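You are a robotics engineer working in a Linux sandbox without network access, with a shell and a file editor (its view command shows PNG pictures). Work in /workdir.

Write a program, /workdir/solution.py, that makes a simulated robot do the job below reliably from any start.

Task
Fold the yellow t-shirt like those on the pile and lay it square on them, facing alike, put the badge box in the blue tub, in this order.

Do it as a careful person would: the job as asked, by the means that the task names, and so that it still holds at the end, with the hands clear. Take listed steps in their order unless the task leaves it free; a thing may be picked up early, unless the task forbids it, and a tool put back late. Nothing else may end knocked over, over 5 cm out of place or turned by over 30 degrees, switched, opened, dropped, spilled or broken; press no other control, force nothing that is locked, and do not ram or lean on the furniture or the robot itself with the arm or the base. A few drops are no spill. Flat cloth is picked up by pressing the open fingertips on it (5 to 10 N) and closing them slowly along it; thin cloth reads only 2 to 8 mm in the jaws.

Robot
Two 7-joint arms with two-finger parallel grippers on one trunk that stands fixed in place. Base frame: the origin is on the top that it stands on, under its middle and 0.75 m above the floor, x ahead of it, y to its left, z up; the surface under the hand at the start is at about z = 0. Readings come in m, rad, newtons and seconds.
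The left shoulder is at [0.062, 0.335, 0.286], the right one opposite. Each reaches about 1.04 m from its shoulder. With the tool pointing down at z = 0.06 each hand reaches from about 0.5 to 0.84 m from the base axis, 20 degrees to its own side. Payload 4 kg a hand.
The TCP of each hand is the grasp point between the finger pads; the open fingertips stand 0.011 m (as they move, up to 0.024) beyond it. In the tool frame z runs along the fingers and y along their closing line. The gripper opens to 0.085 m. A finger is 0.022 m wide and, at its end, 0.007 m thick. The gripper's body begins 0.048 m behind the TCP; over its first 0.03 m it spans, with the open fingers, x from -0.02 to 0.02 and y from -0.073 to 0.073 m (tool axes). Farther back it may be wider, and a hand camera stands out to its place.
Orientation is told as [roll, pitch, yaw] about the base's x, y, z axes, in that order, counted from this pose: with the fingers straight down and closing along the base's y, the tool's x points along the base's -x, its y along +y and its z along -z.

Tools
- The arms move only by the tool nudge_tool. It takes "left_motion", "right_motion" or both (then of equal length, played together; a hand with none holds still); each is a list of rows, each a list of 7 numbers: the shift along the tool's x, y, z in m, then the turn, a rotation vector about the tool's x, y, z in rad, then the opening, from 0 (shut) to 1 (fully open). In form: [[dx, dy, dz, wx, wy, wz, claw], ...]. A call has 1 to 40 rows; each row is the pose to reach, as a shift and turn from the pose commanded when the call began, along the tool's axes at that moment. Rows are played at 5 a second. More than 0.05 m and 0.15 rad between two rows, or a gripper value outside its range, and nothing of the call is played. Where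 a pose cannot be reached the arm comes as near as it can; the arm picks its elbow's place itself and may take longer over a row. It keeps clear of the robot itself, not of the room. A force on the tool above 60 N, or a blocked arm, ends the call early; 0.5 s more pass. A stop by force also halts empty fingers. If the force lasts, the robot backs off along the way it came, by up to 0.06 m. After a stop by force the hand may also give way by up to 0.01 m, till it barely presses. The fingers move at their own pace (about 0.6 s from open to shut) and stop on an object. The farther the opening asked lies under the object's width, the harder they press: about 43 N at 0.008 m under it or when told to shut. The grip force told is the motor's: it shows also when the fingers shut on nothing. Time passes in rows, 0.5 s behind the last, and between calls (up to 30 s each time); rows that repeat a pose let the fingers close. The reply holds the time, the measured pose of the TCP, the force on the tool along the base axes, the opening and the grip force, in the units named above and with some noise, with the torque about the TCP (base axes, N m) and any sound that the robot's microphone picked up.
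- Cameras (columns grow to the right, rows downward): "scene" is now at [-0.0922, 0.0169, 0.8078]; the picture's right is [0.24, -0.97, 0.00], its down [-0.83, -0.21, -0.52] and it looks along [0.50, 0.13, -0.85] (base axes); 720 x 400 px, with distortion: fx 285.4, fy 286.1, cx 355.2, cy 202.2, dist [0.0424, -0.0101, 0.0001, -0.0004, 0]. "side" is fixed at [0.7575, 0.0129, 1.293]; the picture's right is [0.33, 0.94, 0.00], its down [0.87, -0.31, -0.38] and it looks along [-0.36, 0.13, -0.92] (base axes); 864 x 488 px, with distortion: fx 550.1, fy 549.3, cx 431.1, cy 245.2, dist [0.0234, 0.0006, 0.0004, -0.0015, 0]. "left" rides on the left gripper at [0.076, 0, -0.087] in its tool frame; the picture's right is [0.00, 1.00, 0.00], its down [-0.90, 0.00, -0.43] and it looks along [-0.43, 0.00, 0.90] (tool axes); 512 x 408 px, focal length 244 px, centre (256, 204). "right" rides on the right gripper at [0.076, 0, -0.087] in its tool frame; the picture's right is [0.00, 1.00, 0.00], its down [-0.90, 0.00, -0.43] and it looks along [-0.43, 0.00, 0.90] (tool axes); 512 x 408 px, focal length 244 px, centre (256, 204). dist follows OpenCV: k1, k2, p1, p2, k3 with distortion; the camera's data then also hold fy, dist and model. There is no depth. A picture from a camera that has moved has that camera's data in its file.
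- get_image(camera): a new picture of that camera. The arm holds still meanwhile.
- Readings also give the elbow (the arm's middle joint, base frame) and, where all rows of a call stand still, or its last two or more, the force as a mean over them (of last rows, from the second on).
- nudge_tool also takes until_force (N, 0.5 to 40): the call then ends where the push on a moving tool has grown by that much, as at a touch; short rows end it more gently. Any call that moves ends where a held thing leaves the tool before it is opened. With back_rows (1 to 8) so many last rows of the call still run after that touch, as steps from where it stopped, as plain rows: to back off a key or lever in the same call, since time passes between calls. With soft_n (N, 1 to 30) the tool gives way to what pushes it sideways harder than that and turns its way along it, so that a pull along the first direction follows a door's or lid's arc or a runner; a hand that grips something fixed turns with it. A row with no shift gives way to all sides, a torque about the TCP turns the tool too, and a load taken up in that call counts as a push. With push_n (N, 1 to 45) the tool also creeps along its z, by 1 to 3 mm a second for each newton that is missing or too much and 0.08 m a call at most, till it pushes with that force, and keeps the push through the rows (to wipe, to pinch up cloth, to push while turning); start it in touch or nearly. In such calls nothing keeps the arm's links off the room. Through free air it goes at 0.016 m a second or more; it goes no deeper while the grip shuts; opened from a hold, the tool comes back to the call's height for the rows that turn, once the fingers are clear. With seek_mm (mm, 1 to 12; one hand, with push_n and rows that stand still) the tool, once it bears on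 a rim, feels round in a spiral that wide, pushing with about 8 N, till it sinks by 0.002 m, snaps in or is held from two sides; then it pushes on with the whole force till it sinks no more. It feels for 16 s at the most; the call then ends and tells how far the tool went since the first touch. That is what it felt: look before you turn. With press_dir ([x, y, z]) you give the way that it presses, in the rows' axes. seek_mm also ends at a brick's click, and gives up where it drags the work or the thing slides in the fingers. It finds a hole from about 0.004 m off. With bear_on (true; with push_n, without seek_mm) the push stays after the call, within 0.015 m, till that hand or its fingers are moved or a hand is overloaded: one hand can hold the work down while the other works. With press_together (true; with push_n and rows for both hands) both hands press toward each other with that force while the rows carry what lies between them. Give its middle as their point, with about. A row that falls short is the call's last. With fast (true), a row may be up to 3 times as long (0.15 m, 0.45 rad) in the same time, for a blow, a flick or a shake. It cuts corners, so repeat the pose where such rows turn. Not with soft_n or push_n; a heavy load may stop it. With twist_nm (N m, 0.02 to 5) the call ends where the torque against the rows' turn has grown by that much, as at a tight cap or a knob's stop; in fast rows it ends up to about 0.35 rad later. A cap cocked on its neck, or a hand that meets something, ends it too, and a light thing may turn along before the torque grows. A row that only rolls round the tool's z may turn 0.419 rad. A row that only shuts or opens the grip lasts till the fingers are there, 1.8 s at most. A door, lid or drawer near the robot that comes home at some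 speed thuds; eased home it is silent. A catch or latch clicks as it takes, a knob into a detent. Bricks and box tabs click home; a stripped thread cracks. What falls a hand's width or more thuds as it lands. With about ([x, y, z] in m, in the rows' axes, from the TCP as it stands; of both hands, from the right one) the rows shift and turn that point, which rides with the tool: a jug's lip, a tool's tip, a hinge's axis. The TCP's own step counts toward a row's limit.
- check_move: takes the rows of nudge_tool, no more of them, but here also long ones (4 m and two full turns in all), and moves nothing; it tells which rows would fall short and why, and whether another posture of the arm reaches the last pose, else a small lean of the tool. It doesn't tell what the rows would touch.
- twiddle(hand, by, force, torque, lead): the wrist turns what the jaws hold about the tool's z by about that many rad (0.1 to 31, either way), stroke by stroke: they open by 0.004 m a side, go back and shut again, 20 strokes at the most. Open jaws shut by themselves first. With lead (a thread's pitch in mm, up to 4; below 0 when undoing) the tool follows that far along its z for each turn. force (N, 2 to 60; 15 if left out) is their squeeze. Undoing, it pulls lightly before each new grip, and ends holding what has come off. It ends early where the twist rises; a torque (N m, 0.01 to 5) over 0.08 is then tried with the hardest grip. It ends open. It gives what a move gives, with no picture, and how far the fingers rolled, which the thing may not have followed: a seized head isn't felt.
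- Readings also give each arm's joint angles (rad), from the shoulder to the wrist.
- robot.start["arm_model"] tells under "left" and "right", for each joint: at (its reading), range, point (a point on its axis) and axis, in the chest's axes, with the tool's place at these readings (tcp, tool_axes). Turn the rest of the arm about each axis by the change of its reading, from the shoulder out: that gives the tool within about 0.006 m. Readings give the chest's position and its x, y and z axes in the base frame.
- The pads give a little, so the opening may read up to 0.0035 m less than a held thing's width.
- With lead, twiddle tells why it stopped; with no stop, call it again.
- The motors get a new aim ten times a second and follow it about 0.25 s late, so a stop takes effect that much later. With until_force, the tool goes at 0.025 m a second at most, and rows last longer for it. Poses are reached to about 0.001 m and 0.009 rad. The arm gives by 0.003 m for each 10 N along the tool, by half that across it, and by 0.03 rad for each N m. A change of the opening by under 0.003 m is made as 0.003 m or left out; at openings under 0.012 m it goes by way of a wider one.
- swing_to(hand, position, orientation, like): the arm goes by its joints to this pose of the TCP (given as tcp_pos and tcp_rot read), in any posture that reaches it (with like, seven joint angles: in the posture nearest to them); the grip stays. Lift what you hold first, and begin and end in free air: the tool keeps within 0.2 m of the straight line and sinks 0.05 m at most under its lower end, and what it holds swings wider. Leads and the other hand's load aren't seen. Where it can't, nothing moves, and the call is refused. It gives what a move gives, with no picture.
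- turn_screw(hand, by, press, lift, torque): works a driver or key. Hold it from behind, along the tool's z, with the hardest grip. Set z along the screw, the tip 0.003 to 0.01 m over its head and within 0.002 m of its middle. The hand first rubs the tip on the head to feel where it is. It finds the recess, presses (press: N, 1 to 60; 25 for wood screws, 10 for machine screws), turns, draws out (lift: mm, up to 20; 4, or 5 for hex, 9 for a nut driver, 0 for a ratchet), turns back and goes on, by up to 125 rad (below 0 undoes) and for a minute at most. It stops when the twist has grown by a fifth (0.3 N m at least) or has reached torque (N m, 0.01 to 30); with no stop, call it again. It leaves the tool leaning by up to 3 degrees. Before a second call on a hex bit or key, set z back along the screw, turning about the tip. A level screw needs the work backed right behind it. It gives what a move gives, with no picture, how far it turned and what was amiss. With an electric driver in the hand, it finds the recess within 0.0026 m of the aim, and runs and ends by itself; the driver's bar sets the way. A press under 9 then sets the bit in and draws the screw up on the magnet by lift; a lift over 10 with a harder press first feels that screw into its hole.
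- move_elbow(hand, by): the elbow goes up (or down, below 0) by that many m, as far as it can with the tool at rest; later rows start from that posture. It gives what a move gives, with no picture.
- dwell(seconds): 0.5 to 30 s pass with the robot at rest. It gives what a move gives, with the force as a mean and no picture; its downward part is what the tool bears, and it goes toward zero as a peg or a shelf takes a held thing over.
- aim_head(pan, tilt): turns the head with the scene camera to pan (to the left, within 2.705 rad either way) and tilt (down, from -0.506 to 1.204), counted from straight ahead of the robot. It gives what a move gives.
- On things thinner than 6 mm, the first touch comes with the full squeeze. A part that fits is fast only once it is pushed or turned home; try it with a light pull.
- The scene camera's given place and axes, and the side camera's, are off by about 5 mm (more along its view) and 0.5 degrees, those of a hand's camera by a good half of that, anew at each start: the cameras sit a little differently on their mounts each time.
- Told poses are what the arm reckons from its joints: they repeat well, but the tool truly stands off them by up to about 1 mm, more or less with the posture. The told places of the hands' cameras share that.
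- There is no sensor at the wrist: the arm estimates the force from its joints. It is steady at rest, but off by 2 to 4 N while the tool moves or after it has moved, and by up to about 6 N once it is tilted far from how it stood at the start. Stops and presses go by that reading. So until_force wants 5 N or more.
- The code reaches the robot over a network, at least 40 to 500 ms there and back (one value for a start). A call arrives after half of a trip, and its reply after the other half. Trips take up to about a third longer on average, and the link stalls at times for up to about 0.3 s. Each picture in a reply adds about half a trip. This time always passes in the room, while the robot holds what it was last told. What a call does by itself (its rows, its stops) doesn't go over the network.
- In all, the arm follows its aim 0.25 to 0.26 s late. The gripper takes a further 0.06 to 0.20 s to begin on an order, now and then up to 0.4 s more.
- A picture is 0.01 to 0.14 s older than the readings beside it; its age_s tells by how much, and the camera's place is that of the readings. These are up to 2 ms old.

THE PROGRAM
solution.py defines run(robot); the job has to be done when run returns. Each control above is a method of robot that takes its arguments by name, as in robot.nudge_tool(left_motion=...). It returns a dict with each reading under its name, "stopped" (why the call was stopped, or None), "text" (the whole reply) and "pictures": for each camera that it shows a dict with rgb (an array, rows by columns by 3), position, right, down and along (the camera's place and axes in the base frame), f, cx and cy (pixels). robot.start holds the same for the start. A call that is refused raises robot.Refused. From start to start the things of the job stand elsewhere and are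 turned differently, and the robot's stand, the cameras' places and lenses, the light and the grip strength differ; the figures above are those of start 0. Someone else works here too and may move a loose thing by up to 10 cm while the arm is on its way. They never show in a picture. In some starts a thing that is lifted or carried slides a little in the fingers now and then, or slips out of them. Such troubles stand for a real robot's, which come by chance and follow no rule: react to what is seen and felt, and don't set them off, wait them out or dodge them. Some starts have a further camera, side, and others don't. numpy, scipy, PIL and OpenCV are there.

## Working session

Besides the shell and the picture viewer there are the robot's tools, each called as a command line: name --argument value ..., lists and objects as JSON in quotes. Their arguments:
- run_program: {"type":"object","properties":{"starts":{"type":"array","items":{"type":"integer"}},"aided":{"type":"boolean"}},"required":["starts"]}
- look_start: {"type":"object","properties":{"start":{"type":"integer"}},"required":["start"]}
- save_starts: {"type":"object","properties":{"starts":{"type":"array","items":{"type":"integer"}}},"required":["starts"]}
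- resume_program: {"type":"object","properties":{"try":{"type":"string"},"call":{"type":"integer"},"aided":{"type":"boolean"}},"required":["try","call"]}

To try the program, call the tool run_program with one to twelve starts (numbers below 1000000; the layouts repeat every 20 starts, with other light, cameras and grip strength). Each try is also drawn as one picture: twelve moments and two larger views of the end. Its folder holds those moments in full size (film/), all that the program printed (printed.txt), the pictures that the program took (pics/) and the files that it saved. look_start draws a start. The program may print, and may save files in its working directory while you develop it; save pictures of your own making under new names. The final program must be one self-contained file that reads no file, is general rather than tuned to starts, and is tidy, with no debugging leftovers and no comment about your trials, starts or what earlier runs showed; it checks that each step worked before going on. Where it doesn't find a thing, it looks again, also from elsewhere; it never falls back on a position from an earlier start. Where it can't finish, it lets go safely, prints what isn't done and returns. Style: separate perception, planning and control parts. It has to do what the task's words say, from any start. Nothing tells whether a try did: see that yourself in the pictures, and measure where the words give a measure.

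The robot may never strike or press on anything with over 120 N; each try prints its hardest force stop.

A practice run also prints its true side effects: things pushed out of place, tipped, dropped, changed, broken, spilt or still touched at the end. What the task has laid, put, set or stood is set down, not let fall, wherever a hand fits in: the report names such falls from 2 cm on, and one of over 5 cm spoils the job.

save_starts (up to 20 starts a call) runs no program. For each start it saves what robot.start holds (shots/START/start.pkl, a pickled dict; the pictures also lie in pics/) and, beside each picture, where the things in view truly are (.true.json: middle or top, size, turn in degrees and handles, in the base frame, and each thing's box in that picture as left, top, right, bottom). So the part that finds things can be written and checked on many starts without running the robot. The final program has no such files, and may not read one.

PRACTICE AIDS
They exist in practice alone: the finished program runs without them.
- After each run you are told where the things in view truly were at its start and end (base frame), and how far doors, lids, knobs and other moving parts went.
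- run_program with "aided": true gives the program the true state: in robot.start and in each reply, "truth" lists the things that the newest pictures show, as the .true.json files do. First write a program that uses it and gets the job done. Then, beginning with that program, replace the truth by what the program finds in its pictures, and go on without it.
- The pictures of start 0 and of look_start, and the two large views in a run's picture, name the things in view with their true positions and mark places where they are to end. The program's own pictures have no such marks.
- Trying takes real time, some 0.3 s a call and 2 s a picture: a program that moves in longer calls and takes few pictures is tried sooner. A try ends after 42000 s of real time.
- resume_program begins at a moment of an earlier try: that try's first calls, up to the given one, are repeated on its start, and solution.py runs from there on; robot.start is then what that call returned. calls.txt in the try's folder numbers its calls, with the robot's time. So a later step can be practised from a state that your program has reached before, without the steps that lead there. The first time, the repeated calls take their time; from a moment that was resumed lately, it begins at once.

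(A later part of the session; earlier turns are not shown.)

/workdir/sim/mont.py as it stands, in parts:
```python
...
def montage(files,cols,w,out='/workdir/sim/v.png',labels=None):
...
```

View /workdir/sim/v.png

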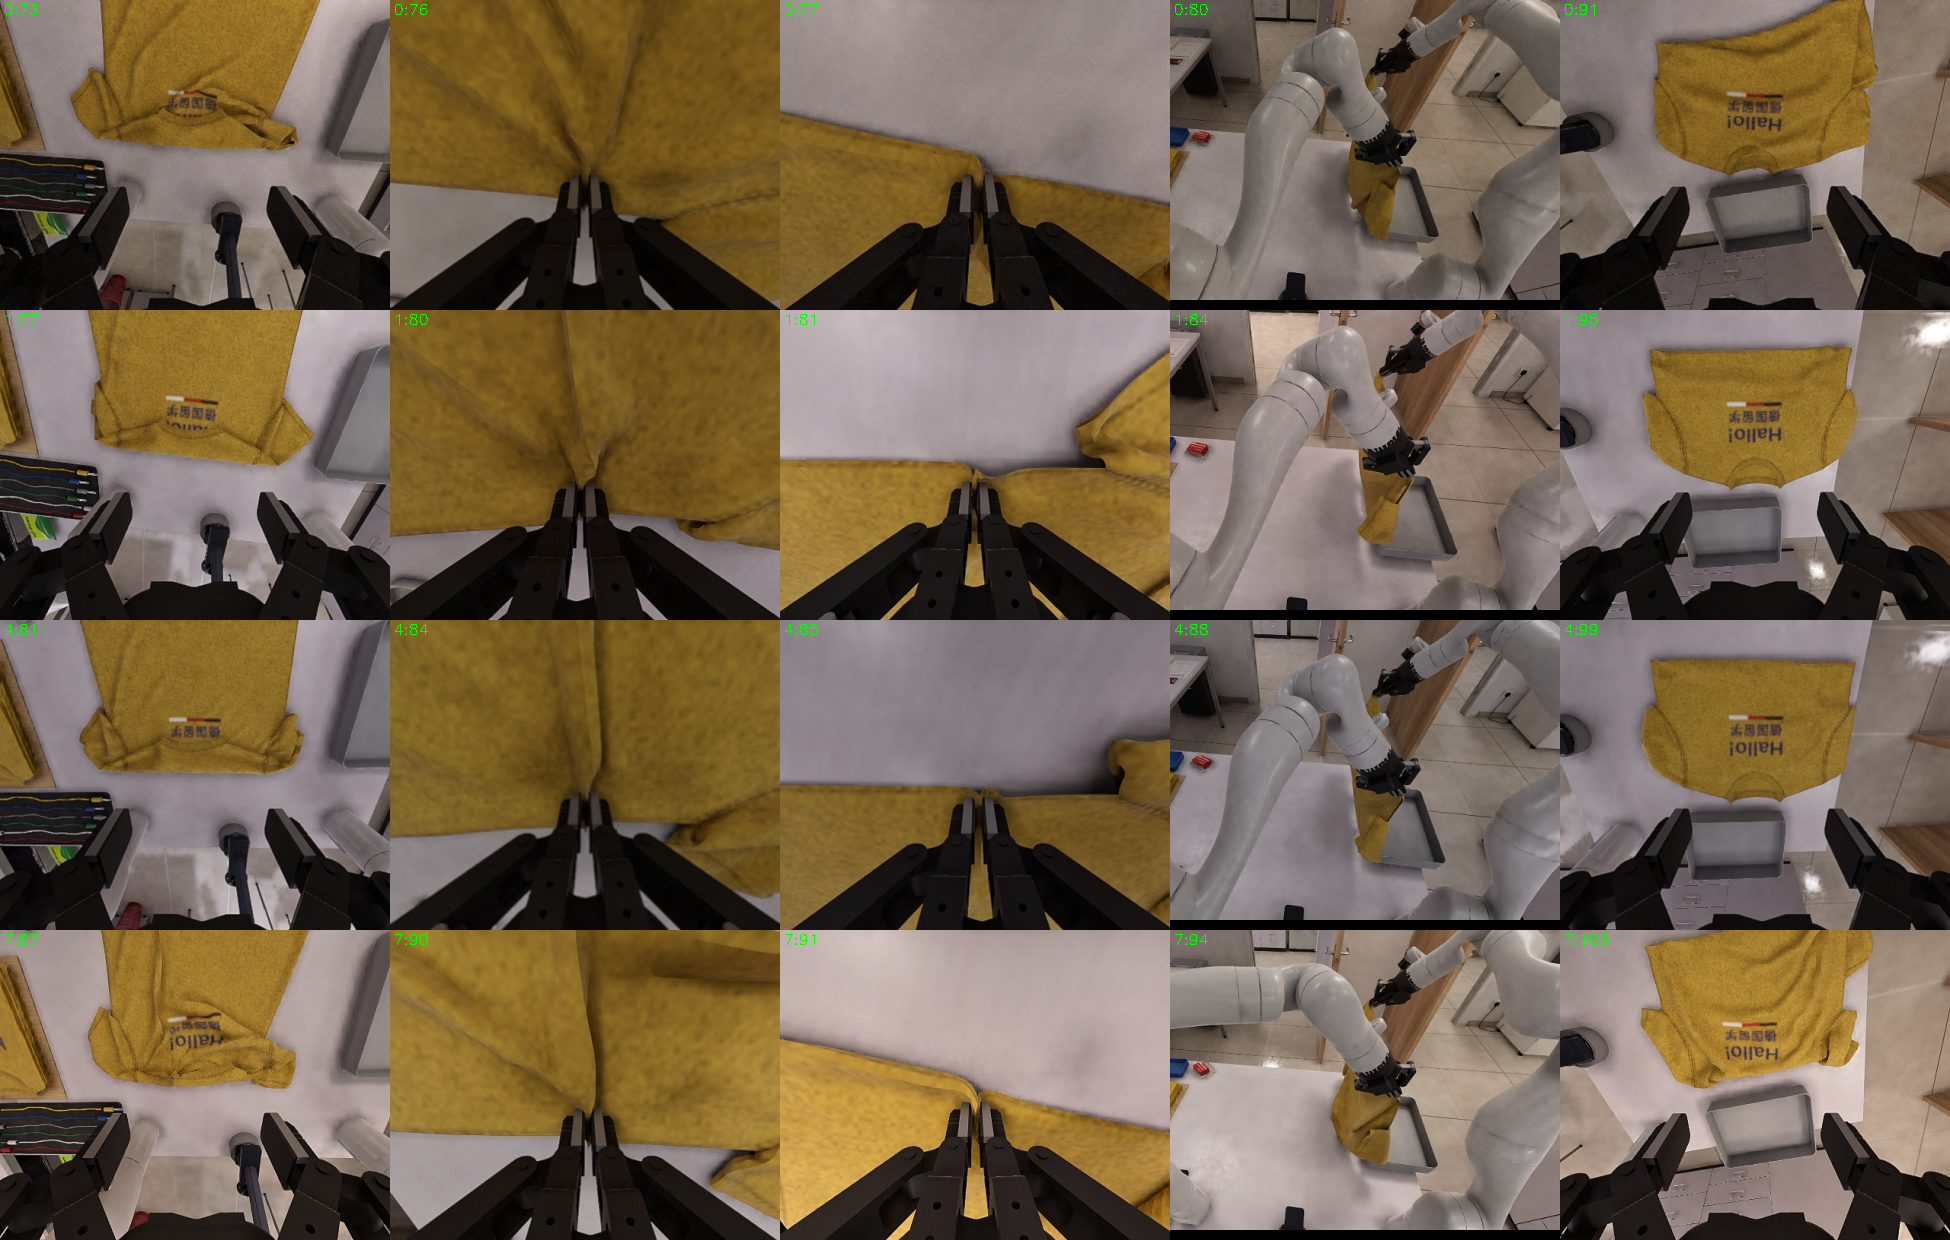

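```bash
cd /workdir; for l in 0 1 4 7; do echo LANE $l; awk '/> \[[0-9]+\] fold_in_half/,/find_print/' runs/008_start$l/log.txt | grep -v 'get_image\|^> \|^STATE' | cut -c1-150; done
```

```text
LANE 0
< [73] t=146.2 seam_spots ([ 0.517 -0.096],[0.483 0.335])
   [74] nudge_tool 11 {'fast': True} t=151.8 dt=5.6 real=41 04:35 
        l [0.483 0.335 0.025] F[-1.8 -1.5  0.2] w=0.0451 g=0.1 q[-0.4  0.8 -0.5  1.9  0.6  0.6  0.9]
        r [ 0.518 -0.096  0.025] F[ 0.4 -2.2  1.7] w=0.0451 g=0.0 q[ 0.7  0.8  0.3  1.6 -0.3  0.7 -1.7]
   [75] nudge_tool 4 {'push_n': 8.0} t=159.0 dt=7.2 real=281 04:40 
        l [0.484 0.335 0.026] F[-2.2 -1.1  8.1] w=0.0048 g=9.7 q[-0.4  0.8 -0.5  1.9  0.6  0.6  0.9]
        r [ 0.519 -0.095  0.026] F[ 0.5 -1.4  7.9] w=0.0053 g=6.6 q[ 0.7  0.8  0.3  1.6 -0.3  0.7 -1.7]
< [75] t=159.0 pinch None
   [78] nudge_tool 24 {'fast': True} t=166.3 dt=7.3 real=252 04:44 
        l [ 0.26  -0.199  0.429] F[ 0.1  1.6 -2.8] w=0.0043 g=7.7 q[-1.1 -0.6 -1.4  1.5 -1.2  1.4 -0.3]
        r [ 0.685 -0.228  0.427] F[ 0.  -0.4 -1.1] w=0.0048 g=5.4 q[-0.3  0.5 -0.3  1.1 -0.4  1.2  0.1]
   stance [  0.48   -0.215   0.413 180.   ] 0.432
   [81] nudge_tool 14  t=170.9 dt=4.6 real=134 04:47 
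        l [0.265 0.157 0.031] F[-1.9 -1.9  2.1] w=0.0041 g=7.0 q[-1.7 -1.  -1.8  2.3 -1.2  1.1  0.7]
        r [0.69  0.154 0.035] F[-2.1 -0.6  2.7] w=0.0053 g=6.4 q[ 0.7  1.2  0.1  0.6 -0.1  1.  -0.6]
   stance [  0.48    0.158   0.01  180.   ] 0.432
   [82] nudge_tool 5  t=173.9 dt=3.0 real=91 04:49 
        l [0.265 0.157 0.14 ] F[ 0.1 -3.  -1.2] w=0.0391 g=0.1 q[-1.5 -0.8 -1.5  2.2 -0.8  1.2  0.4]
        r [0.69  0.154 0.144] F[ 0.3 -1.5  0.9] w=0.0401 g=0.0 q[ 0.7  1.2  0.1  0.5 -0.1  1.2 -0.6]
< [82] t=173.9 fold_in_half None
   [84] nudge_tool 6 {'fast': True} t=176.8 dt=2.9 real=13 04:49 
        l [0.431 0.338 0.443] F[-2.1 -1.5 -0.6] w=0.0852 g=0.0 q[-2.4 -0.7 -1.2  1.2 -0.7  2.1 -0.7]
        r [ 0.429 -0.102  0.445] F[ 0.  -1.4 -0.1] w=0.0852 g=0.0 q[ 0.8  0.3  0.4  1.1 -0.1  1.8 -2. ]
   [85] swing_to   t=183.6 dt=6.8 real=29 04:50 
        l [0.43  0.34  0.444] F[-1.8 -1.1  0.3] w=0.0852 g=0.1 q[-0.1  0.1 -0.1  1.3  0.   1.7 -0. ]
   [86] nudge_tool 6 {'fast': True} t=185.8 dt=2.2 real=8 04:50 
        l [0.43  0.34  0.444] F[ 1.4 -1.5  0.6] w=0.0852 g=0.1 q[ 0.8  0.2  1.1  1.3 -0.2  1.8 -1.3]
  find_print 0.2200 P([ 0.405 -0.236] -10) area 0.193
LANE 1
< [77] t=147.9 seam_spots ([ 0.512 -0.074],[0.507 0.351])
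   [78] nudge_tool 15 {'fast': True} t=153.6 dt=5.7 real=46 04:35 
        l [0.506 0.351 0.025] F[-0.3 -1.3  0.6] w=0.0455 g=0.3 q[-0.4  0.8 -0.5  1.8  0.6  0.6  1.1]
        r [ 0.512 -0.074  0.025] F[ 0.5 -0.5 -1.2] w=0.0455 g=0.0 q[ 0.7  0.8  0.2  1.6 -0.3  0.7 -1.9]
   [79] nudge_tool 4 {'push_n': 8.0} t=160.7 dt=7.1 real=322 04:41 
        l [0.508 0.35  0.026] F[-0.9 -3.3  7.8] w=0.0037 g=28.6 q[-0.4  0.8 -0.5  1.8  0.6  0.7  1.1]
        r [ 0.515 -0.073  0.026] F[1.8 0.3 8.1] w=0.0037 g=9.1 q[ 0.7  0.8  0.2  1.6 -0.3  0.7 -1.9]
< [79] t=160.7 pinch None
   [82] nudge_tool 25 {'fast': True} t=167.2 dt=6.5 real=229 04:45 
        l [ 0.266 -0.201  0.429] F[ 0.9 -1.4 -0.4] w=0.0033 g=28.8 q[-1.1 -0.6 -1.5  1.5 -1.2  1.3 -0.4]
        r [ 0.678 -0.228  0.429] F[-0.3  0.9 -1.5] w=0.0033 g=8.6 q[-0.3  0.5 -0.3  1.1 -0.4  1.2  0.1]
   stance [  0.48   -0.215   0.416 180.   ] 0.423
   [85] nudge_tool 14  t=172.2 dt=5.0 real=157 04:48 
        l [0.27  0.158 0.034] F[-0.2 -2.2  2.8] w=0.0033 g=29.1 q[-1.7 -1.  -1.9  2.3 -1.1  1.   0.6]
        r [0.69  0.154 0.033] F[-0.2 -0.6 -0.8] w=0.0033 g=8.4 q[ 0.7  1.3  0.1  0.6 -0.1  1.  -0.6]
   stance [  0.48    0.161   0.01  180.   ] 0.423
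   [86] nudge_tool 5  t=175.1 dt=2.9 real=81 04:49 
        l [0.27  0.159 0.143] F[ 0.  -1.5 -0.9] w=0.0385 g=0.1 q[-1.5 -0.8 -1.6  2.2 -0.8  1.2  0.4]
        r [0.69  0.155 0.141] F[-0.6 -0.7 -0.2] w=0.0381 g=0.1 q[ 0.7  1.2  0.1  0.4 -0.1  1.2 -0.6]
< [86] t=175.1 fold_in_half None
   [88] nudge_tool 6 {'fast': True} t=178.0 dt=2.9 real=13 04:50 
        l [0.43  0.34  0.442] F[-0.7 -1.5 -0.6] w=0.0851 g=0.1 q[-2.3 -0.7 -1.2  1.2 -0.7  2.  -0.7]
        r [ 0.429 -0.098  0.443] F[ 0.1 -0.1 -0.3] w=0.0851 g=0.0 q[ 0.8  0.3  0.4  1.1 -0.1  1.8 -2. ]
   [89] swing_to   t=184.9 dt=6.9 real=28 04:50 
        l [0.43  0.339 0.444] F[ 0.6 -0.8  0.7] w=0.0851 g=0.1 q[-0.1  0.1 -0.   1.3  0.   1.7 -0. ]
   [90] nudge_tool 6 {'fast': True} t=187.0 dt=2.1 real=8 04:50 
        l [0.43  0.341 0.444] F[ 0.5 -2.   0.2] w=0.0851 g=0.0 q[ 0.8  0.2  1.1  1.3 -0.2  1.8 -1.3]
  find_print 0.0729 P([ 0.49  -0.213] -1) area 0.176
LANE 4
< [81] t=137.7 seam_spots ([ 0.485 -0.09 ],[0.499 0.342])
   [82] nudge_tool 15 {'fast': True} t=143.6 dt=5.9 real=40 04:34 
        l [0.5   0.342 0.025] F[ 0.4 -0.3  1.4] w=0.0456 g=0.1 q[-0.4  0.8 -0.5  1.9  0.6  0.6  1.1]
        r [ 0.487 -0.091  0.025] F[ 0.4 -2.3 -0.9] w=0.0456 g=0.1 q[ 0.7  0.8  0.3  1.7 -0.4  0.7 -1.8]
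   [83] nudge_tool 4 {'push_n': 8.0} t=150.6 dt=7.0 real=234 04:38 
        l [0.5   0.342 0.026] F[-0.6  0.6  7.7] w=0.0048 g=9.0 q[-0.4  0.8 -0.5  1.9  0.6  0.6  1.1]
        r [ 0.489 -0.089  0.026] F[-0.2 -1.2  8.4] w=0.0048 g=7.0 q[ 0.7  0.8  0.3  1.7 -0.4  0.7 -1.8]
< [83] t=150.6 pinch None
   [86] nudge_tool 25 {'fast': True} t=156.6 dt=6.0 real=223 04:42 
        l [ 0.26  -0.2    0.425] F[-0.8  0.7  1. ] w=0.0043 g=7.3 q[-1.1 -0.6 -1.4  1.5 -1.2  1.3 -0.3]
        r [ 0.682 -0.227  0.425] F[ 1.2 -2.6 -2.4] w=0.0043 g=4.9 q[-0.3  0.5 -0.3  1.1 -0.4  1.2  0.1]
   stance [  0.48   -0.215   0.411 180.   ] 0.432
   [89] nudge_tool 13 {'fast': True} t=160.3 dt=3.7 real=134 04:44 
        l [0.265 0.154 0.034] F[ 0.  -1.6  3.9] w=0.0043 g=8.3 q[-1.7 -1.  -1.9  2.3 -1.1  1.   0.6]
        r [0.693 0.152 0.034] F[ 0.1 -2.6  1.2] w=0.0048 g=6.9 q[ 0.7  1.3  0.1  0.6 -0.1  1.  -0.6]
   stance [  0.48    0.156   0.01  180.   ] 0.432
   [90] nudge_tool 5  t=162.3 dt=2.0 real=76 04:45 
        l [0.265 0.154 0.143] F[-0.2 -0.7 -0.7] w=0.0396 g=0.1 q[-1.5 -0.8 -1.6  2.2 -0.8  1.2  0.4]
        r [0.694 0.15  0.142] F[ 1.3 -0.7 -1.3] w=0.0396 g=0.0 q[ 0.7  1.2  0.1  0.4 -0.1  1.3 -0.6]
< [90] t=162.3 fold_in_half None
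   [92] nudge_tool 6 {'fast': True} t=164.8 dt=2.5 real=9 04:46 
        l [0.429 0.34  0.442] F[ 0.1 -0.7  0.8] w=0.0852 g=0.0 q[-2.3 -0.7 -1.2  1.2 -0.7  2.  -0.7]
        r [ 0.431 -0.102  0.443] F[ 0.1 -2.7 -1.2] w=0.0852 g=0.1 q[ 0.8  0.3  0.4  1.1 -0.1  1.8 -2. ]
   [93] swing_to   t=171.5 dt=6.7 real=26 04:46 
        l [0.43  0.34  0.445] F[0.4 0.2 1.5] w=0.0852 g=0.1 q[-0.1  0.1 -0.   1.3  0.   1.7 -0. ]
   [94] nudge_tool 6 {'fast': True} t=173.4 dt=1.9 real=13 04:46 
        l [0.43  0.341 0.444] F[-0.5 -0.6 -0.5] w=0.0852 g=0.1 q[ 0.8  0.2  1.1  1.3 -0.2  1.8 -1.3]
  find_print 0.1178 P([ 0.483 -0.207] 0) area 0.182
LANE 7
< [87] t=187.2 seam_spots ([ 0.539 -0.07 ],[0.554 0.336])
   [88] nudge_tool 15 {'fast': True} t=192.8 dt=5.6 real=38 04:43 
        l [0.555 0.337 0.026] F[0.7 0.1 0.2] w=0.0449 g=0.0 q[-0.1  0.8 -0.1  1.7  0.1  0.7  1.5]
        r [ 0.54  -0.071  0.026] F[-2.4  1.7  1.2] w=0.0449 g=0.1 q[ 0.9  1.   0.8  1.5 -0.8  1.  -1.5]
   [89] nudge_tool 4 {'push_n': 8.0} t=200.0 dt=7.2 real=345 04:49 
        l [0.557 0.337 0.027] F[ 0.3 -0.4  7.6] w=0.0041 g=25.2 q[-0.1  0.8 -0.1  1.7  0.1  0.7  1.5]
        r [ 0.541 -0.07   0.026] F[-2.9  1.6  8.4] w=0.0048 g=7.1 q[ 0.9  1.   0.8  1.5 -0.8  1.  -1.5]
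< [89] t=200.0 pinch None
   [92] nudge_tool 25 {'fast': True} t=207.1 dt=7.1 real=341 04:55 
        l [ 0.271 -0.203  0.428] F[ 0.8  1.5 -1.1] w=0.0041 g=24.6 q[ 0.6  0.2 -0.7  1.5  0.   0.8 -1.2]
        r [ 0.671 -0.225  0.434] F[-1.4  2.9 -1.1] w=0.0044 g=5.9 q[ 0.   0.4  0.2  1.2 -0.7  1.2  0.3]
   stance [  0.48   -0.215   0.418 180.   ] 0.407
   [95] nudge_tool 14  t=211.7 dt=4.6 real=227 05:00 
        l [0.276 0.161 0.034] F[ 0.7 -2.   3.3] w=0.0037 g=25.2 q[ 0.5  0.6 -0.3  2.3  0.4  0.3 -1.1]
        r [0.677 0.159 0.033] F[-1.6 -0.1  2.4] w=0.0044 g=5.8 q[ 0.8  1.3  0.4  0.6 -0.4  1.  -0.5]
   stance [  0.48    0.163   0.01  180.   ] 0.407
   [96] nudge_tool 5  t=215.0 dt=3.3 real=88 05:01 
        l [0.276 0.161 0.143] F[ 1.8 -0.2 -1. ] w=0.0388 g=0.1 q[ 0.3  0.3 -0.5  2.2  0.2  0.8 -0.8]
        r [0.677 0.16  0.141] F[-0.8  0.5  1.3] w=0.0391 g=0.0 q[ 0.7  1.2  0.4  0.4 -0.4  1.3 -0.6]
< [96] t=215.0 fold_in_half None
   [98] nudge_tool 6 {'fast': True} t=218.8 dt=3.8 real=14 05:02 
        l [0.429 0.341 0.441] F[ 1.7 -0.7 -0.5] w=0.0847 g=0.1 q[-0.1  0.1 -0.1  1.3  0.   1.7 -1.6]
        r [ 0.431 -0.102  0.445] F[-2.7  1.3 -0.1] w=0.0853 g=0.1 q[ 1.   0.4  0.8  1.1 -0.3  1.8 -1.9]
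  find_print 0.0884 P([ 0.396 -0.295] -13) area 0.174
```

```bash
cd /workdir; for l in 1 4; do echo LANE $l; awk '/> \[[0-9]+\] lay_on_pile/,/END/' runs/008_start$l/log.txt | grep -v '^> \|^STATE' | cut -c1-150; done; python - <<'E'
import glob,sys; sys.path.insert(0,'sim'); import mont
fs=[]
for l in (1,4):
    d=f'runs/008_start{l}'
    fs+=[sorted(glob.glob(f'{d}/pics/*_{c}.png'))[-1] for c in('left','right','side','scene')]
fs+=sorted(glob.glob('runs/008_start4/film/*'))[-1:]
mont.montage(fs,3,640)
E
```

```text
LANE 1
< [102] t=211.6 fold_misfits [0.008 0.015]
   [103] nudge_tool 10 {'fast': True} t=214.7 dt=3.1 real=26 04:53 
        l [0.64  0.144 0.026] F[-0.3 -1.6  4. ] w=0.0448 g=0.7 q[ 0.8  1.2  1.2  1.2 -1.1  1.3 -1.2]
        r [ 0.635 -0.114  0.025] F[-1.2 -1.3  3.7] w=0.0451 g=0.7 q[ 0.2  1.  -0.4  1.2  0.4  1.   1. ]
   [104] nudge_tool 4 {'push_n': 8.0} t=221.8 dt=7.1 real=415 05:00 
        l [0.641 0.143 0.028] F[ 1.  -0.1  7.8] w=0.0044 g=8.0 q[ 0.8  1.2  1.2  1.2 -1.1  1.3 -1.2]
        r [ 0.636 -0.114  0.027] F[-1.3  1.3  7.4] w=0.0052 g=18.6 q[ 0.2  1.  -0.4  1.2  0.4  1.   1. ]
< [104] t=221.8 pinch None
   [105] get_image  {'camera': 'left'} t=221.8 dt=0.0 real=14 05:00 
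   [106] get_image  {'camera': 'right'} t=221.8 dt=0.0 real=20 05:01 
   [107] nudge_tool 31 {'fast': True} t=230.4 dt=8.6 real=325 05:06 
        l [0.538 0.296 0.608] F[ 0.5 -2.9 -1.1] w=0.0041 g=7.0 q[ 0.3  0.3  1.   0.9 -1.   1.9  0.3]
        r [0.287 0.269 0.607] F[-0.6 -0.2 -1.6] w=0.0048 g=17.8 q[ 1.   0.4 -0.4  0.6  0.1  1.4 -1.3]
   stance [0.417 0.283 0.594 0.   ] 0.257
STOPPED Fri Jan  1 05:06:25 2027
END 230.4 Fri Jan  1 05:06:25 2027
LANE 4
< [106] t=195.5 fold_misfits [0.021 0.021]
   [107] nudge_tool 10 {'fast': True} t=198.3 dt=2.8 real=32 04:49 
        l [0.632 0.144 0.026] F[-1.3  1.7  6.4] w=0.0451 g=0.6 q[ 0.8  1.2  1.2  1.3 -1.1  1.3 -1.2]
        r [ 0.63  -0.114  0.026] F[-1.4 -3.2  2.7] w=0.0449 g=0.1 q[ 0.2  1.  -0.3  1.2  0.3  1.   1. ]
   [108] nudge_tool 4 {'push_n': 8.0} t=205.1 dt=6.8 real=360 04:55 
        l [0.633 0.144 0.029] F[-0.7 -0.6  7.9] w=0.0043 g=7.5 q[ 0.8  1.2  1.2  1.3 -1.1  1.3 -1.2]
        r [ 0.631 -0.113  0.027] F[-1.1 -1.4  8. ] w=0.0053 g=9.0 q[ 0.2  1.  -0.3  1.2  0.3  1.   1. ]
< [108] t=205.1 pinch None
   [109] get_image  {'camera': 'left'} t=205.1 dt=0.0 real=8 04:55 
   [110] get_image  {'camera': 'right'} t=205.1 dt=0.0 real=10 04:55 
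   [111] nudge_tool 31  t=212.3 dt=7.2 real=347 05:01 
        l [0.542 0.285 0.606] F[0.  0.6 0.2] w=0.0041 g=5.7 q[ 0.4  0.3  1.   0.9 -1.   1.8  0.2]
        r [0.294 0.261 0.602] F[-0.5 -1.  -3.9] w=0.0043 g=6.4 q[ 1.   0.4 -0.3  0.6  0.   1.4 -1.2]
   stance [0.425 0.275 0.592 0.481] 0.256
   [112] get_image  {'camera': 'side'} t=212.3 dt=0.0 real=6 05:01 
   [113] get_image  {'camera': 'scene'} t=212.3 dt=0.0 real=7 05:01 
   [114] nudge_tool 20  t=217.8 dt=5.5 real=218 05:05 
        l [0.548 0.244 0.079] F[0.2 0.7 2.6] w=0.0043 g=6.7 q[ 0.8  0.8  1.   1.8 -1.   0.9  0.7]
        r [0.295 0.239 0.074] F[0.1 2.  2.7] w=0.0036 g=34.0 q[ 1.1  0.9 -0.2  1.3  0.2  0.8 -1.3]
   stance [0.425 0.242 0.055 0.481] 0.256
STOPPED Fri Jan  1 05:05:22 2027
END 217.8 Fri Jan  1 05:05:22 2027
```

View /workdir/sim/v.png

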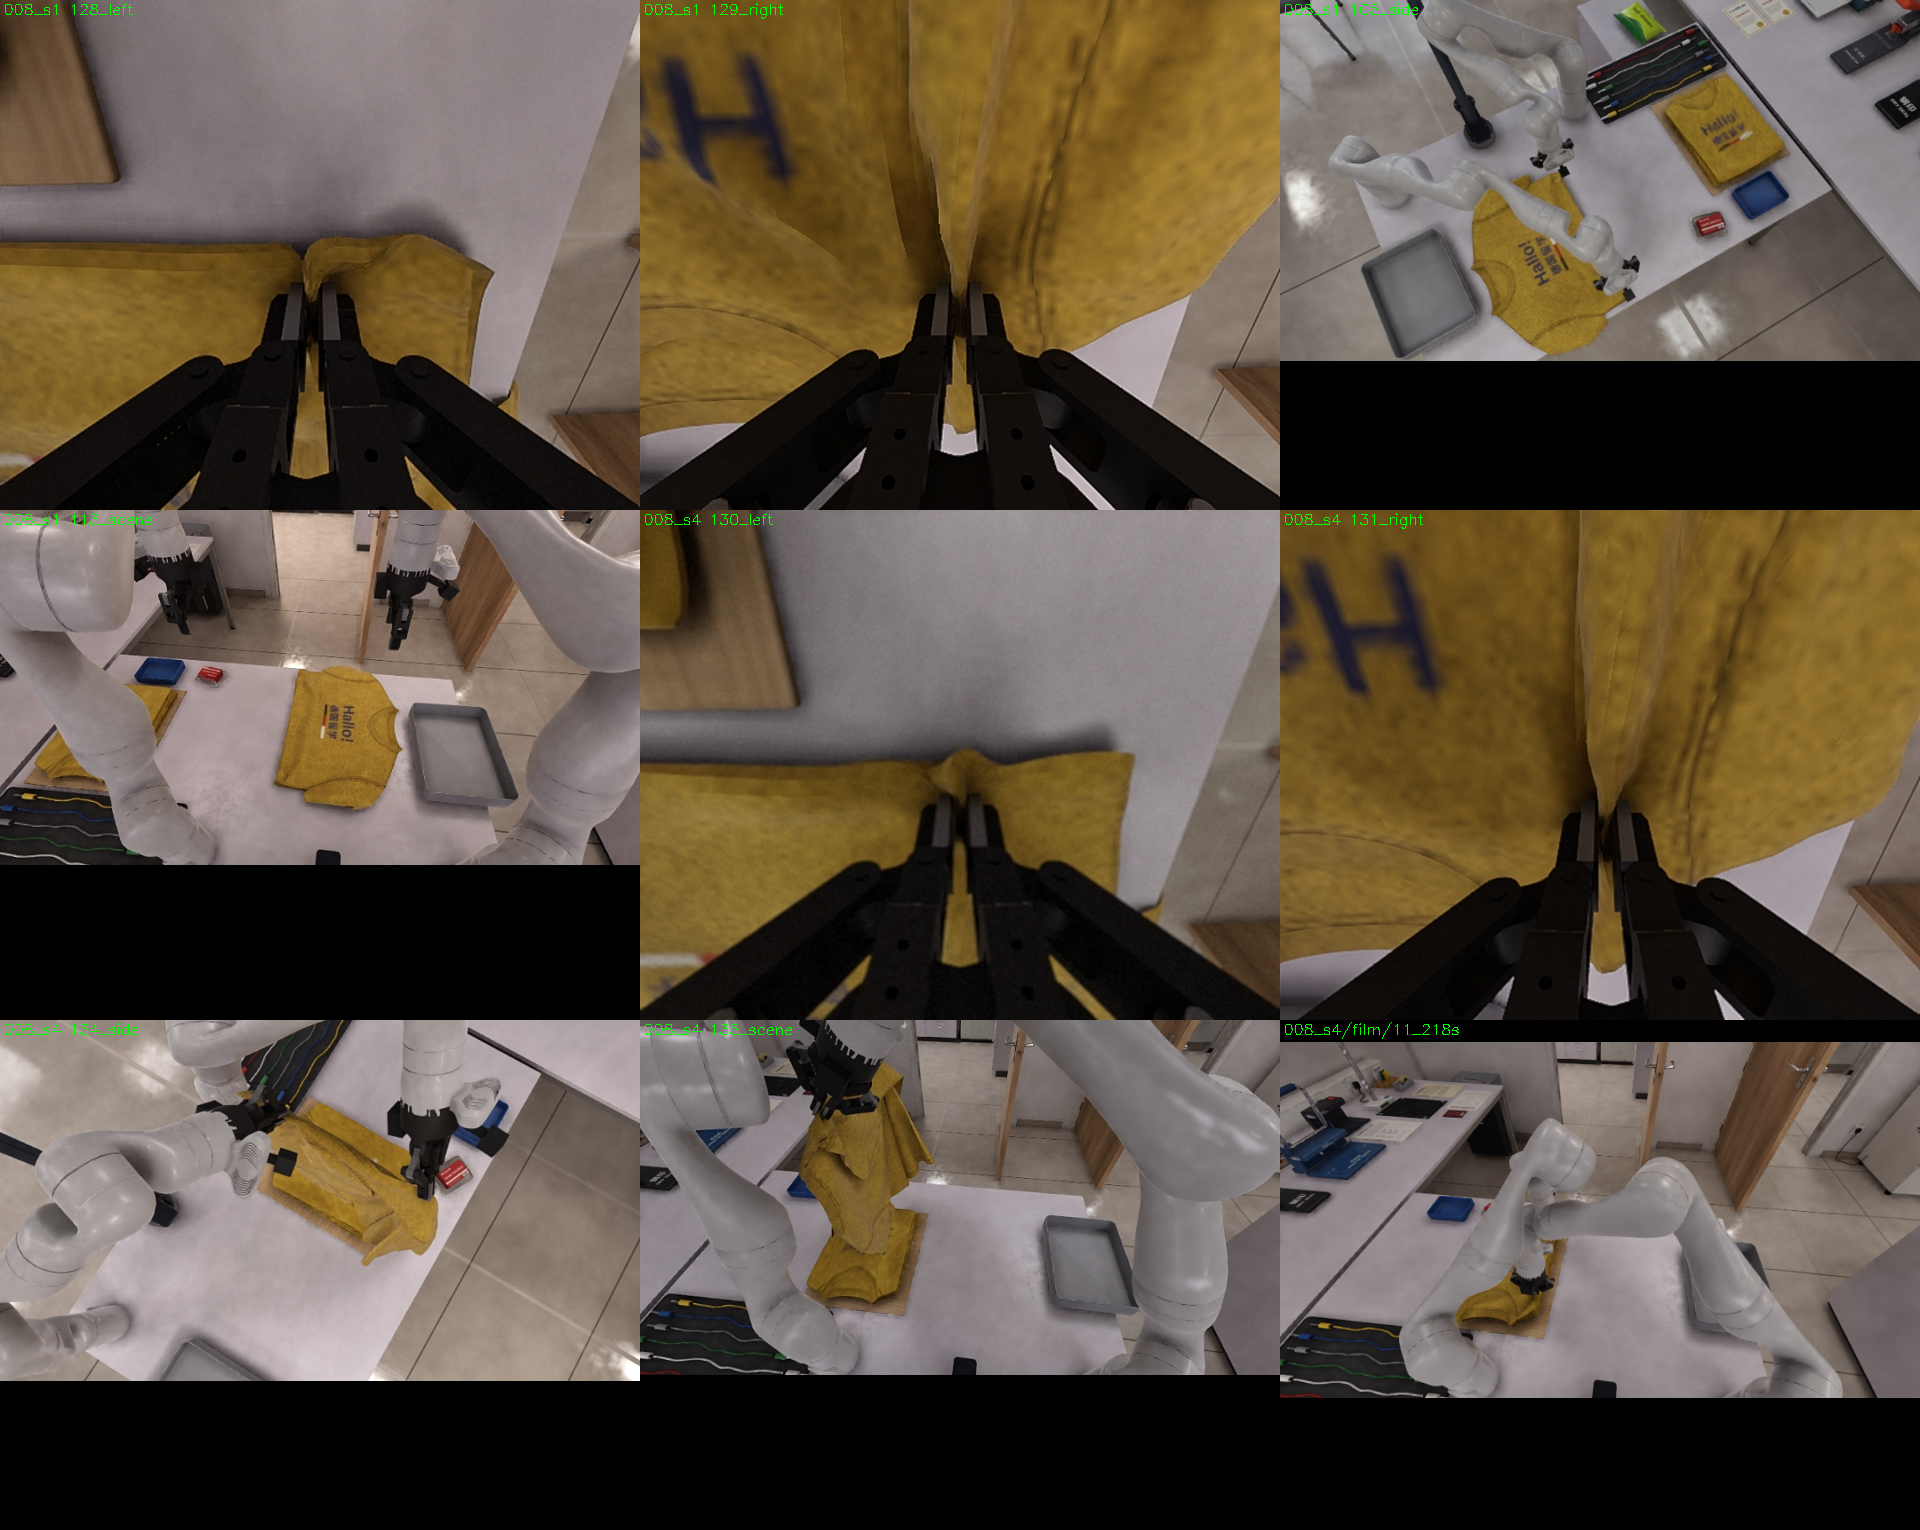

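View /workdir/runs/008_start4/film.png

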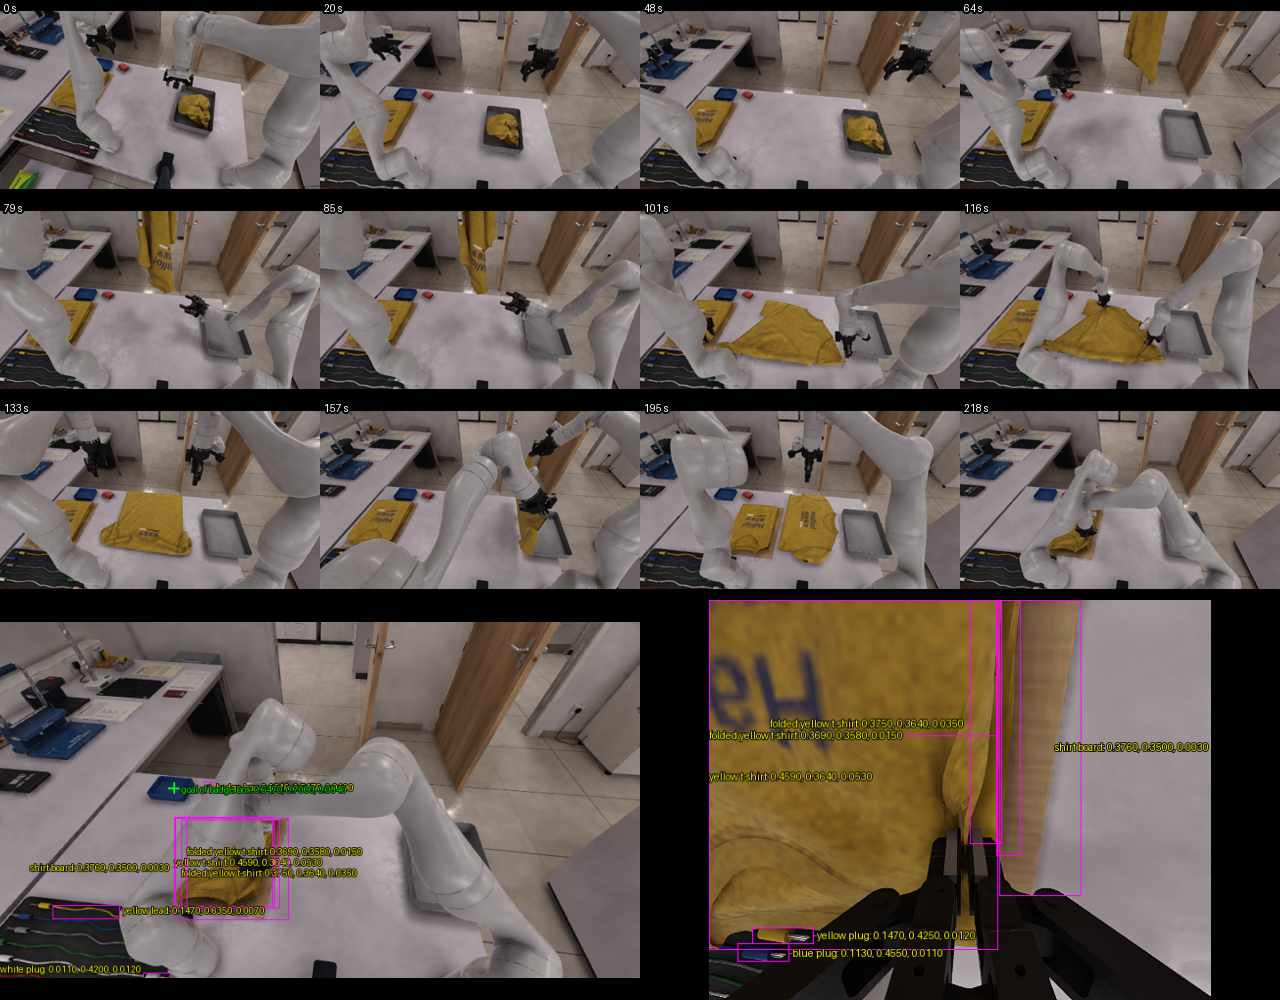

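```bash
cd /workdir; ls; ls runs; wc -l src/*; cat build.sh; cat dev/tail.py; cat dev/b1.py
```

```text
__pycache__
build.sh
dev
old
pics
runs
shots
sim
solution.py
src
start0
002_start1
003_start0
004_start0
004_start1
004_start10
004_start11
004_start2
004_start3
004_start4
004_start5
004_start6
004_start7
004_start8
004_start9
005_start0
005_start1
005_start2
005_start3
006_start0
006_start1
006_start10
006_start11
006_start2
006_start3
006_start4
006_start5
006_start6
006_start7
006_start8
006_start9
007_start0
007_start1
007_start2
008_start0
008_start1
008_start2
008_start4
008_start7
  126 src/a_head.py
  343 src/b_perception.py
  202 src/c_planning.py
  176 src/d_control.py
  210 src/e_desk.py
  294 src/f_shirt.py
 1351 total
#!/bin/bash
# build.sh            -> final solution.py
# build.sh MIN file   -> dev build with watchdog
cd /workdir
if [ $# -eq 0 ]; then cat src/?_*.py > solution.py
else m=$1; shift; { cat src/?_*.py; echo; echo "DEADLINE = $(( $(date +%s) + m*60 ))"; cat dev/tail.py "$@"; } > solution.py; fi
python3 -m py_compile solution.py && echo built $(date) $(wc -l < solution.py)


# ======================================================================== DEV ONLY
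import json as _json, os as _os, time as _time, traceback as _tb, pickle as _pickle
np.set_printoptions(precision=3, suppress=True, linewidth=200)
_LOG = open('log.txt', 'w'); _J = open('calls.jsonl', 'w')
try: LANE = int(_os.getcwd().rsplit('start', 1)[1].split('_')[0])
except Exception: LANE = 0
_print = print
def log(*a):
    _LOG.write(' '.join(map(str, a)) + '\n'); _LOG.flush()
def print(*a):
    log('PRINT', *a); _print(*a)
class Stop(BaseException): pass
class Proxy:
    def __init__(s, robot):
        s.r = robot; s.start = robot.start; s.Refused = robot.Refused; s.n = 0; s.t = robot.start.get('t', 0); s.side = 'side' in robot.start.get('pictures', {}) or _os.path.exists('pics/000_side.png')
        s.truth = {}; s.deadline = DEADLINE; s.note('start', {}, {k: v for k, v in robot.start.items() if k != 'arm_model'})
    def note(s, name, kw, r):
        _J.write(_json.dumps({'n': s.n, 'name': name, 'kw': kw, 'r': {k: v for k, v in r.items() if k != 'pictures'}}, default=lambda o: np.asarray(o).tolist()) + '\n'); _J.flush()
        for t in r.get('truth') or []: s.truth[t['name']] = t
    def __getattr__(s, name):
        def call(**kw):
            if _time.time() > s.deadline: raise Stop()
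            t = _time.time()
            try: r = getattr(s.r, name)(**kw)
            except s.Refused as e:
                log(f'   REFUSED {name} {e}'); _J.write(_json.dumps({'n': s.n, 'name': name, 'kw': kw, 'refused': str(e)}, default=lambda o: np.asarray(o).tolist()) + '\n'); raise
            s.n += 1; s.note(name, kw, r); hands = [h for h in HANDS if h + '_motion' in kw or kw.get('hand') == h]
            opt = {k: v for k, v in kw.items() if k in ('fast', 'push_n', 'until_force', 'camera')}
            rows = len(kw[hands[0] + '_motion']) if name == 'nudge_tool' else ''
            dt = r.get('t', s.t) - s.t; s.t = r.get('t', s.t)
            log(f"   [{s.n}] {name} {rows} {opt or ''} t={s.t} dt={dt:.1f} real={_time.time() - t:.0f} {_time.strftime('%H:%M')}", ('STOP ' + r['stopped'][:150]) if r.get('stopped') else '')
            for h in hands:
                log(f"        {h[0]} {np.array(r[h + '_tcp_pos'])} F{np.array(r[h + '_force'])} w={r[h + '_width']} g={r[h + '_grip_force']} q{np.round(r[h + '_joint angles'], 1)}")
            extra = [l for l in r.get('text', '').split('\n') if l and not l.startswith(('t:', 'left_', 'right_', 'chest', 'head pan', 'left joints', 'right joints', 'stopped')) and name != 'get_image']
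            if extra: log('        TEXT', ' | '.join(extra)[:400])
            return r
        return call
    def snap(s, *cams):
        for c in cams:
            if c != 'side' or s.side: s.get_image(camera=c)
def brief(x):
    if isinstance(x, Block): return f'B({x.origin} {x.angle:.0f} {x.size})'
    if isinstance(x, Place): return f'P({x.origin} {x.angle:.0f})'
    if isinstance(x, (tuple, list)): return '(' + ','.join(map(brief, x)) + ')'
    if isinstance(x, float): return f'{x:.3f}'
    return str(x) if isinstance(x, (str, int, np.ndarray, type(None), np.bool_)) else ''
PX = None
def trace(owner, name, after=()):
    fn = getattr(owner, name) if owner else globals()[name]
    def w(*a, **k):
        if owner in (Folder, Desk): log(f'> [{PX.n}] {name}')
        try: r = fn(*a, **k)
        except Trouble as e:
            log(f'< [{PX.n}] t={PX.t} {name} TROUBLE {e}'); raise
        log(f'< [{PX.n}] t={PX.t} {name} {brief(r)}')
        PX.snap(*after)
        return r
    setattr(owner, name, w) if owner else globals().__setitem__(name, w)
def _wrapfind(name, attr):
    fn = getattr(Cloth, name)
    def f(self, *a):
        pl = fn(self, *a); m = getattr(self, attr, 9)
        im = np.dstack([self.mask * 200, self.ink * 255, ~self.seen * 100]).astype(np.uint8)
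        if pl: cv2.polylines(im, [np.rint(((pl.world(np.vstack([top_edge(np.linspace(-.374, .374, 60)), [(.235, .25), (.235, .365), (-.235, .365), (-.235, .25)]])) - TABLE[0]) / CELL)[:, ::-1]).astype(np.int32)], True, (0, 255, 255))
        im = im[::-1, ::-1].copy(); cv2.putText(im, f'{LANE}:{PX.n} {name[5:]} {m:.4f}', (4, 350), 0, .8, (0, 255, 0), 2); cv2.imwrite(f'm{PX.n:03d}_{name[5:]}.png', im)
        log(f'  {name} {m:.4f} {brief(pl)} area {self.area:.3f}')
        return pl
    setattr(Cloth, name, f)
_wrapfind('find_neck', 'neck_misfit'); _wrapfind('find_print', 'print_misfit')
def save_state(folder):
    log(f'STATE {PX.n} ' + repr(_pickle.dumps(({k: (v if not isinstance(v, Block) else ('B', *v.origin, v.angle, tuple(v.size), v.foot)) for k, v in folder.desk.__dict__.items() if k not in ('rig', 'ink')}, folder.rig.now, folder.tried)).hex()))
    np.save('ink.npy', folder.desk.ink)
_run = run
def run(robot):
    global PX
    PX = Proxy(robot); log('LANE', LANE, _time.ctime())
    try: dev_run(PX)
    except Stop: log('STOPPED', _time.ctime())
    except Exception: log(_tb.format_exc())
    log('END', PX.t, _time.ctime())
for _n in ('pick_up', 'find_tip', 'take_tip', 'hand_over', 'take_corners', 'check_on_pile', 'look_closely'): trace(Folder, _n)
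trace(Folder, 'pinch', ('left', 'right'))
for _n in ('lay_doubled', 'spread', 'fold_in_half', 'lay_on_pile'): trace(Folder, _n, ('side',))
for _n in ('survey', 'find_basket', 'find_pile', 'find_box', 'find_tray', 'find_tub', 'slide_basket', 'slide_board', 'slide_tray', 'put_box_in_tub'): trace(Desk, _n)
for _n in ('assess', 'hanging_tip', 'shows_print', 'lies_square', 'fold_misfits', 'shoulder_spots', 'seam_spots'): trace(None, _n)
_carry = Rig.carry
def _c(self, hold, *st, **k):
    _carry(self, hold, *st, **k); log('   stance', hold.stance, round(hold.span, 3))
    if st[-1][2] > 0.2: PX.snap('side', *(['scene'] if st[-1][0] < .7 else []))
Rig.carry = _c
_pd = Folder.put_down
def _put_down(self):
    log('PUT DOWN'); PX.snap('scene', 'side'); _pd(self)
Folder.put_down = _put_down
_ns = Folder.next_step
def _nx(self):
    save_state(self); log(f'> [{PX.n}] t={PX.t} next_step'); return _ns(self)
Folder.next_step = _nx
_sq = lies_square
def lies_square(cloth, place, pile):
    t = collar_place(pile); m = PRINT_ZONE.mean(0); L = pile.local(cloth.points[cloth.mask])
    log('  SQUARE offset', t.local(place.world(m)) - m, 'angle', round(wrap(place.angle - t.angle), 1), 'low', L.min(0) + pile.size[:2] / 2, 'high', L.max(0) - pile.size[:2] / 2, _sq(cloth, place, pile))
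    for w in (viewpoint('right', pile.origin + (0, -.1), .2, 90.), ):
        pass
    return True
def dev_run(robot): _run(robot)
```

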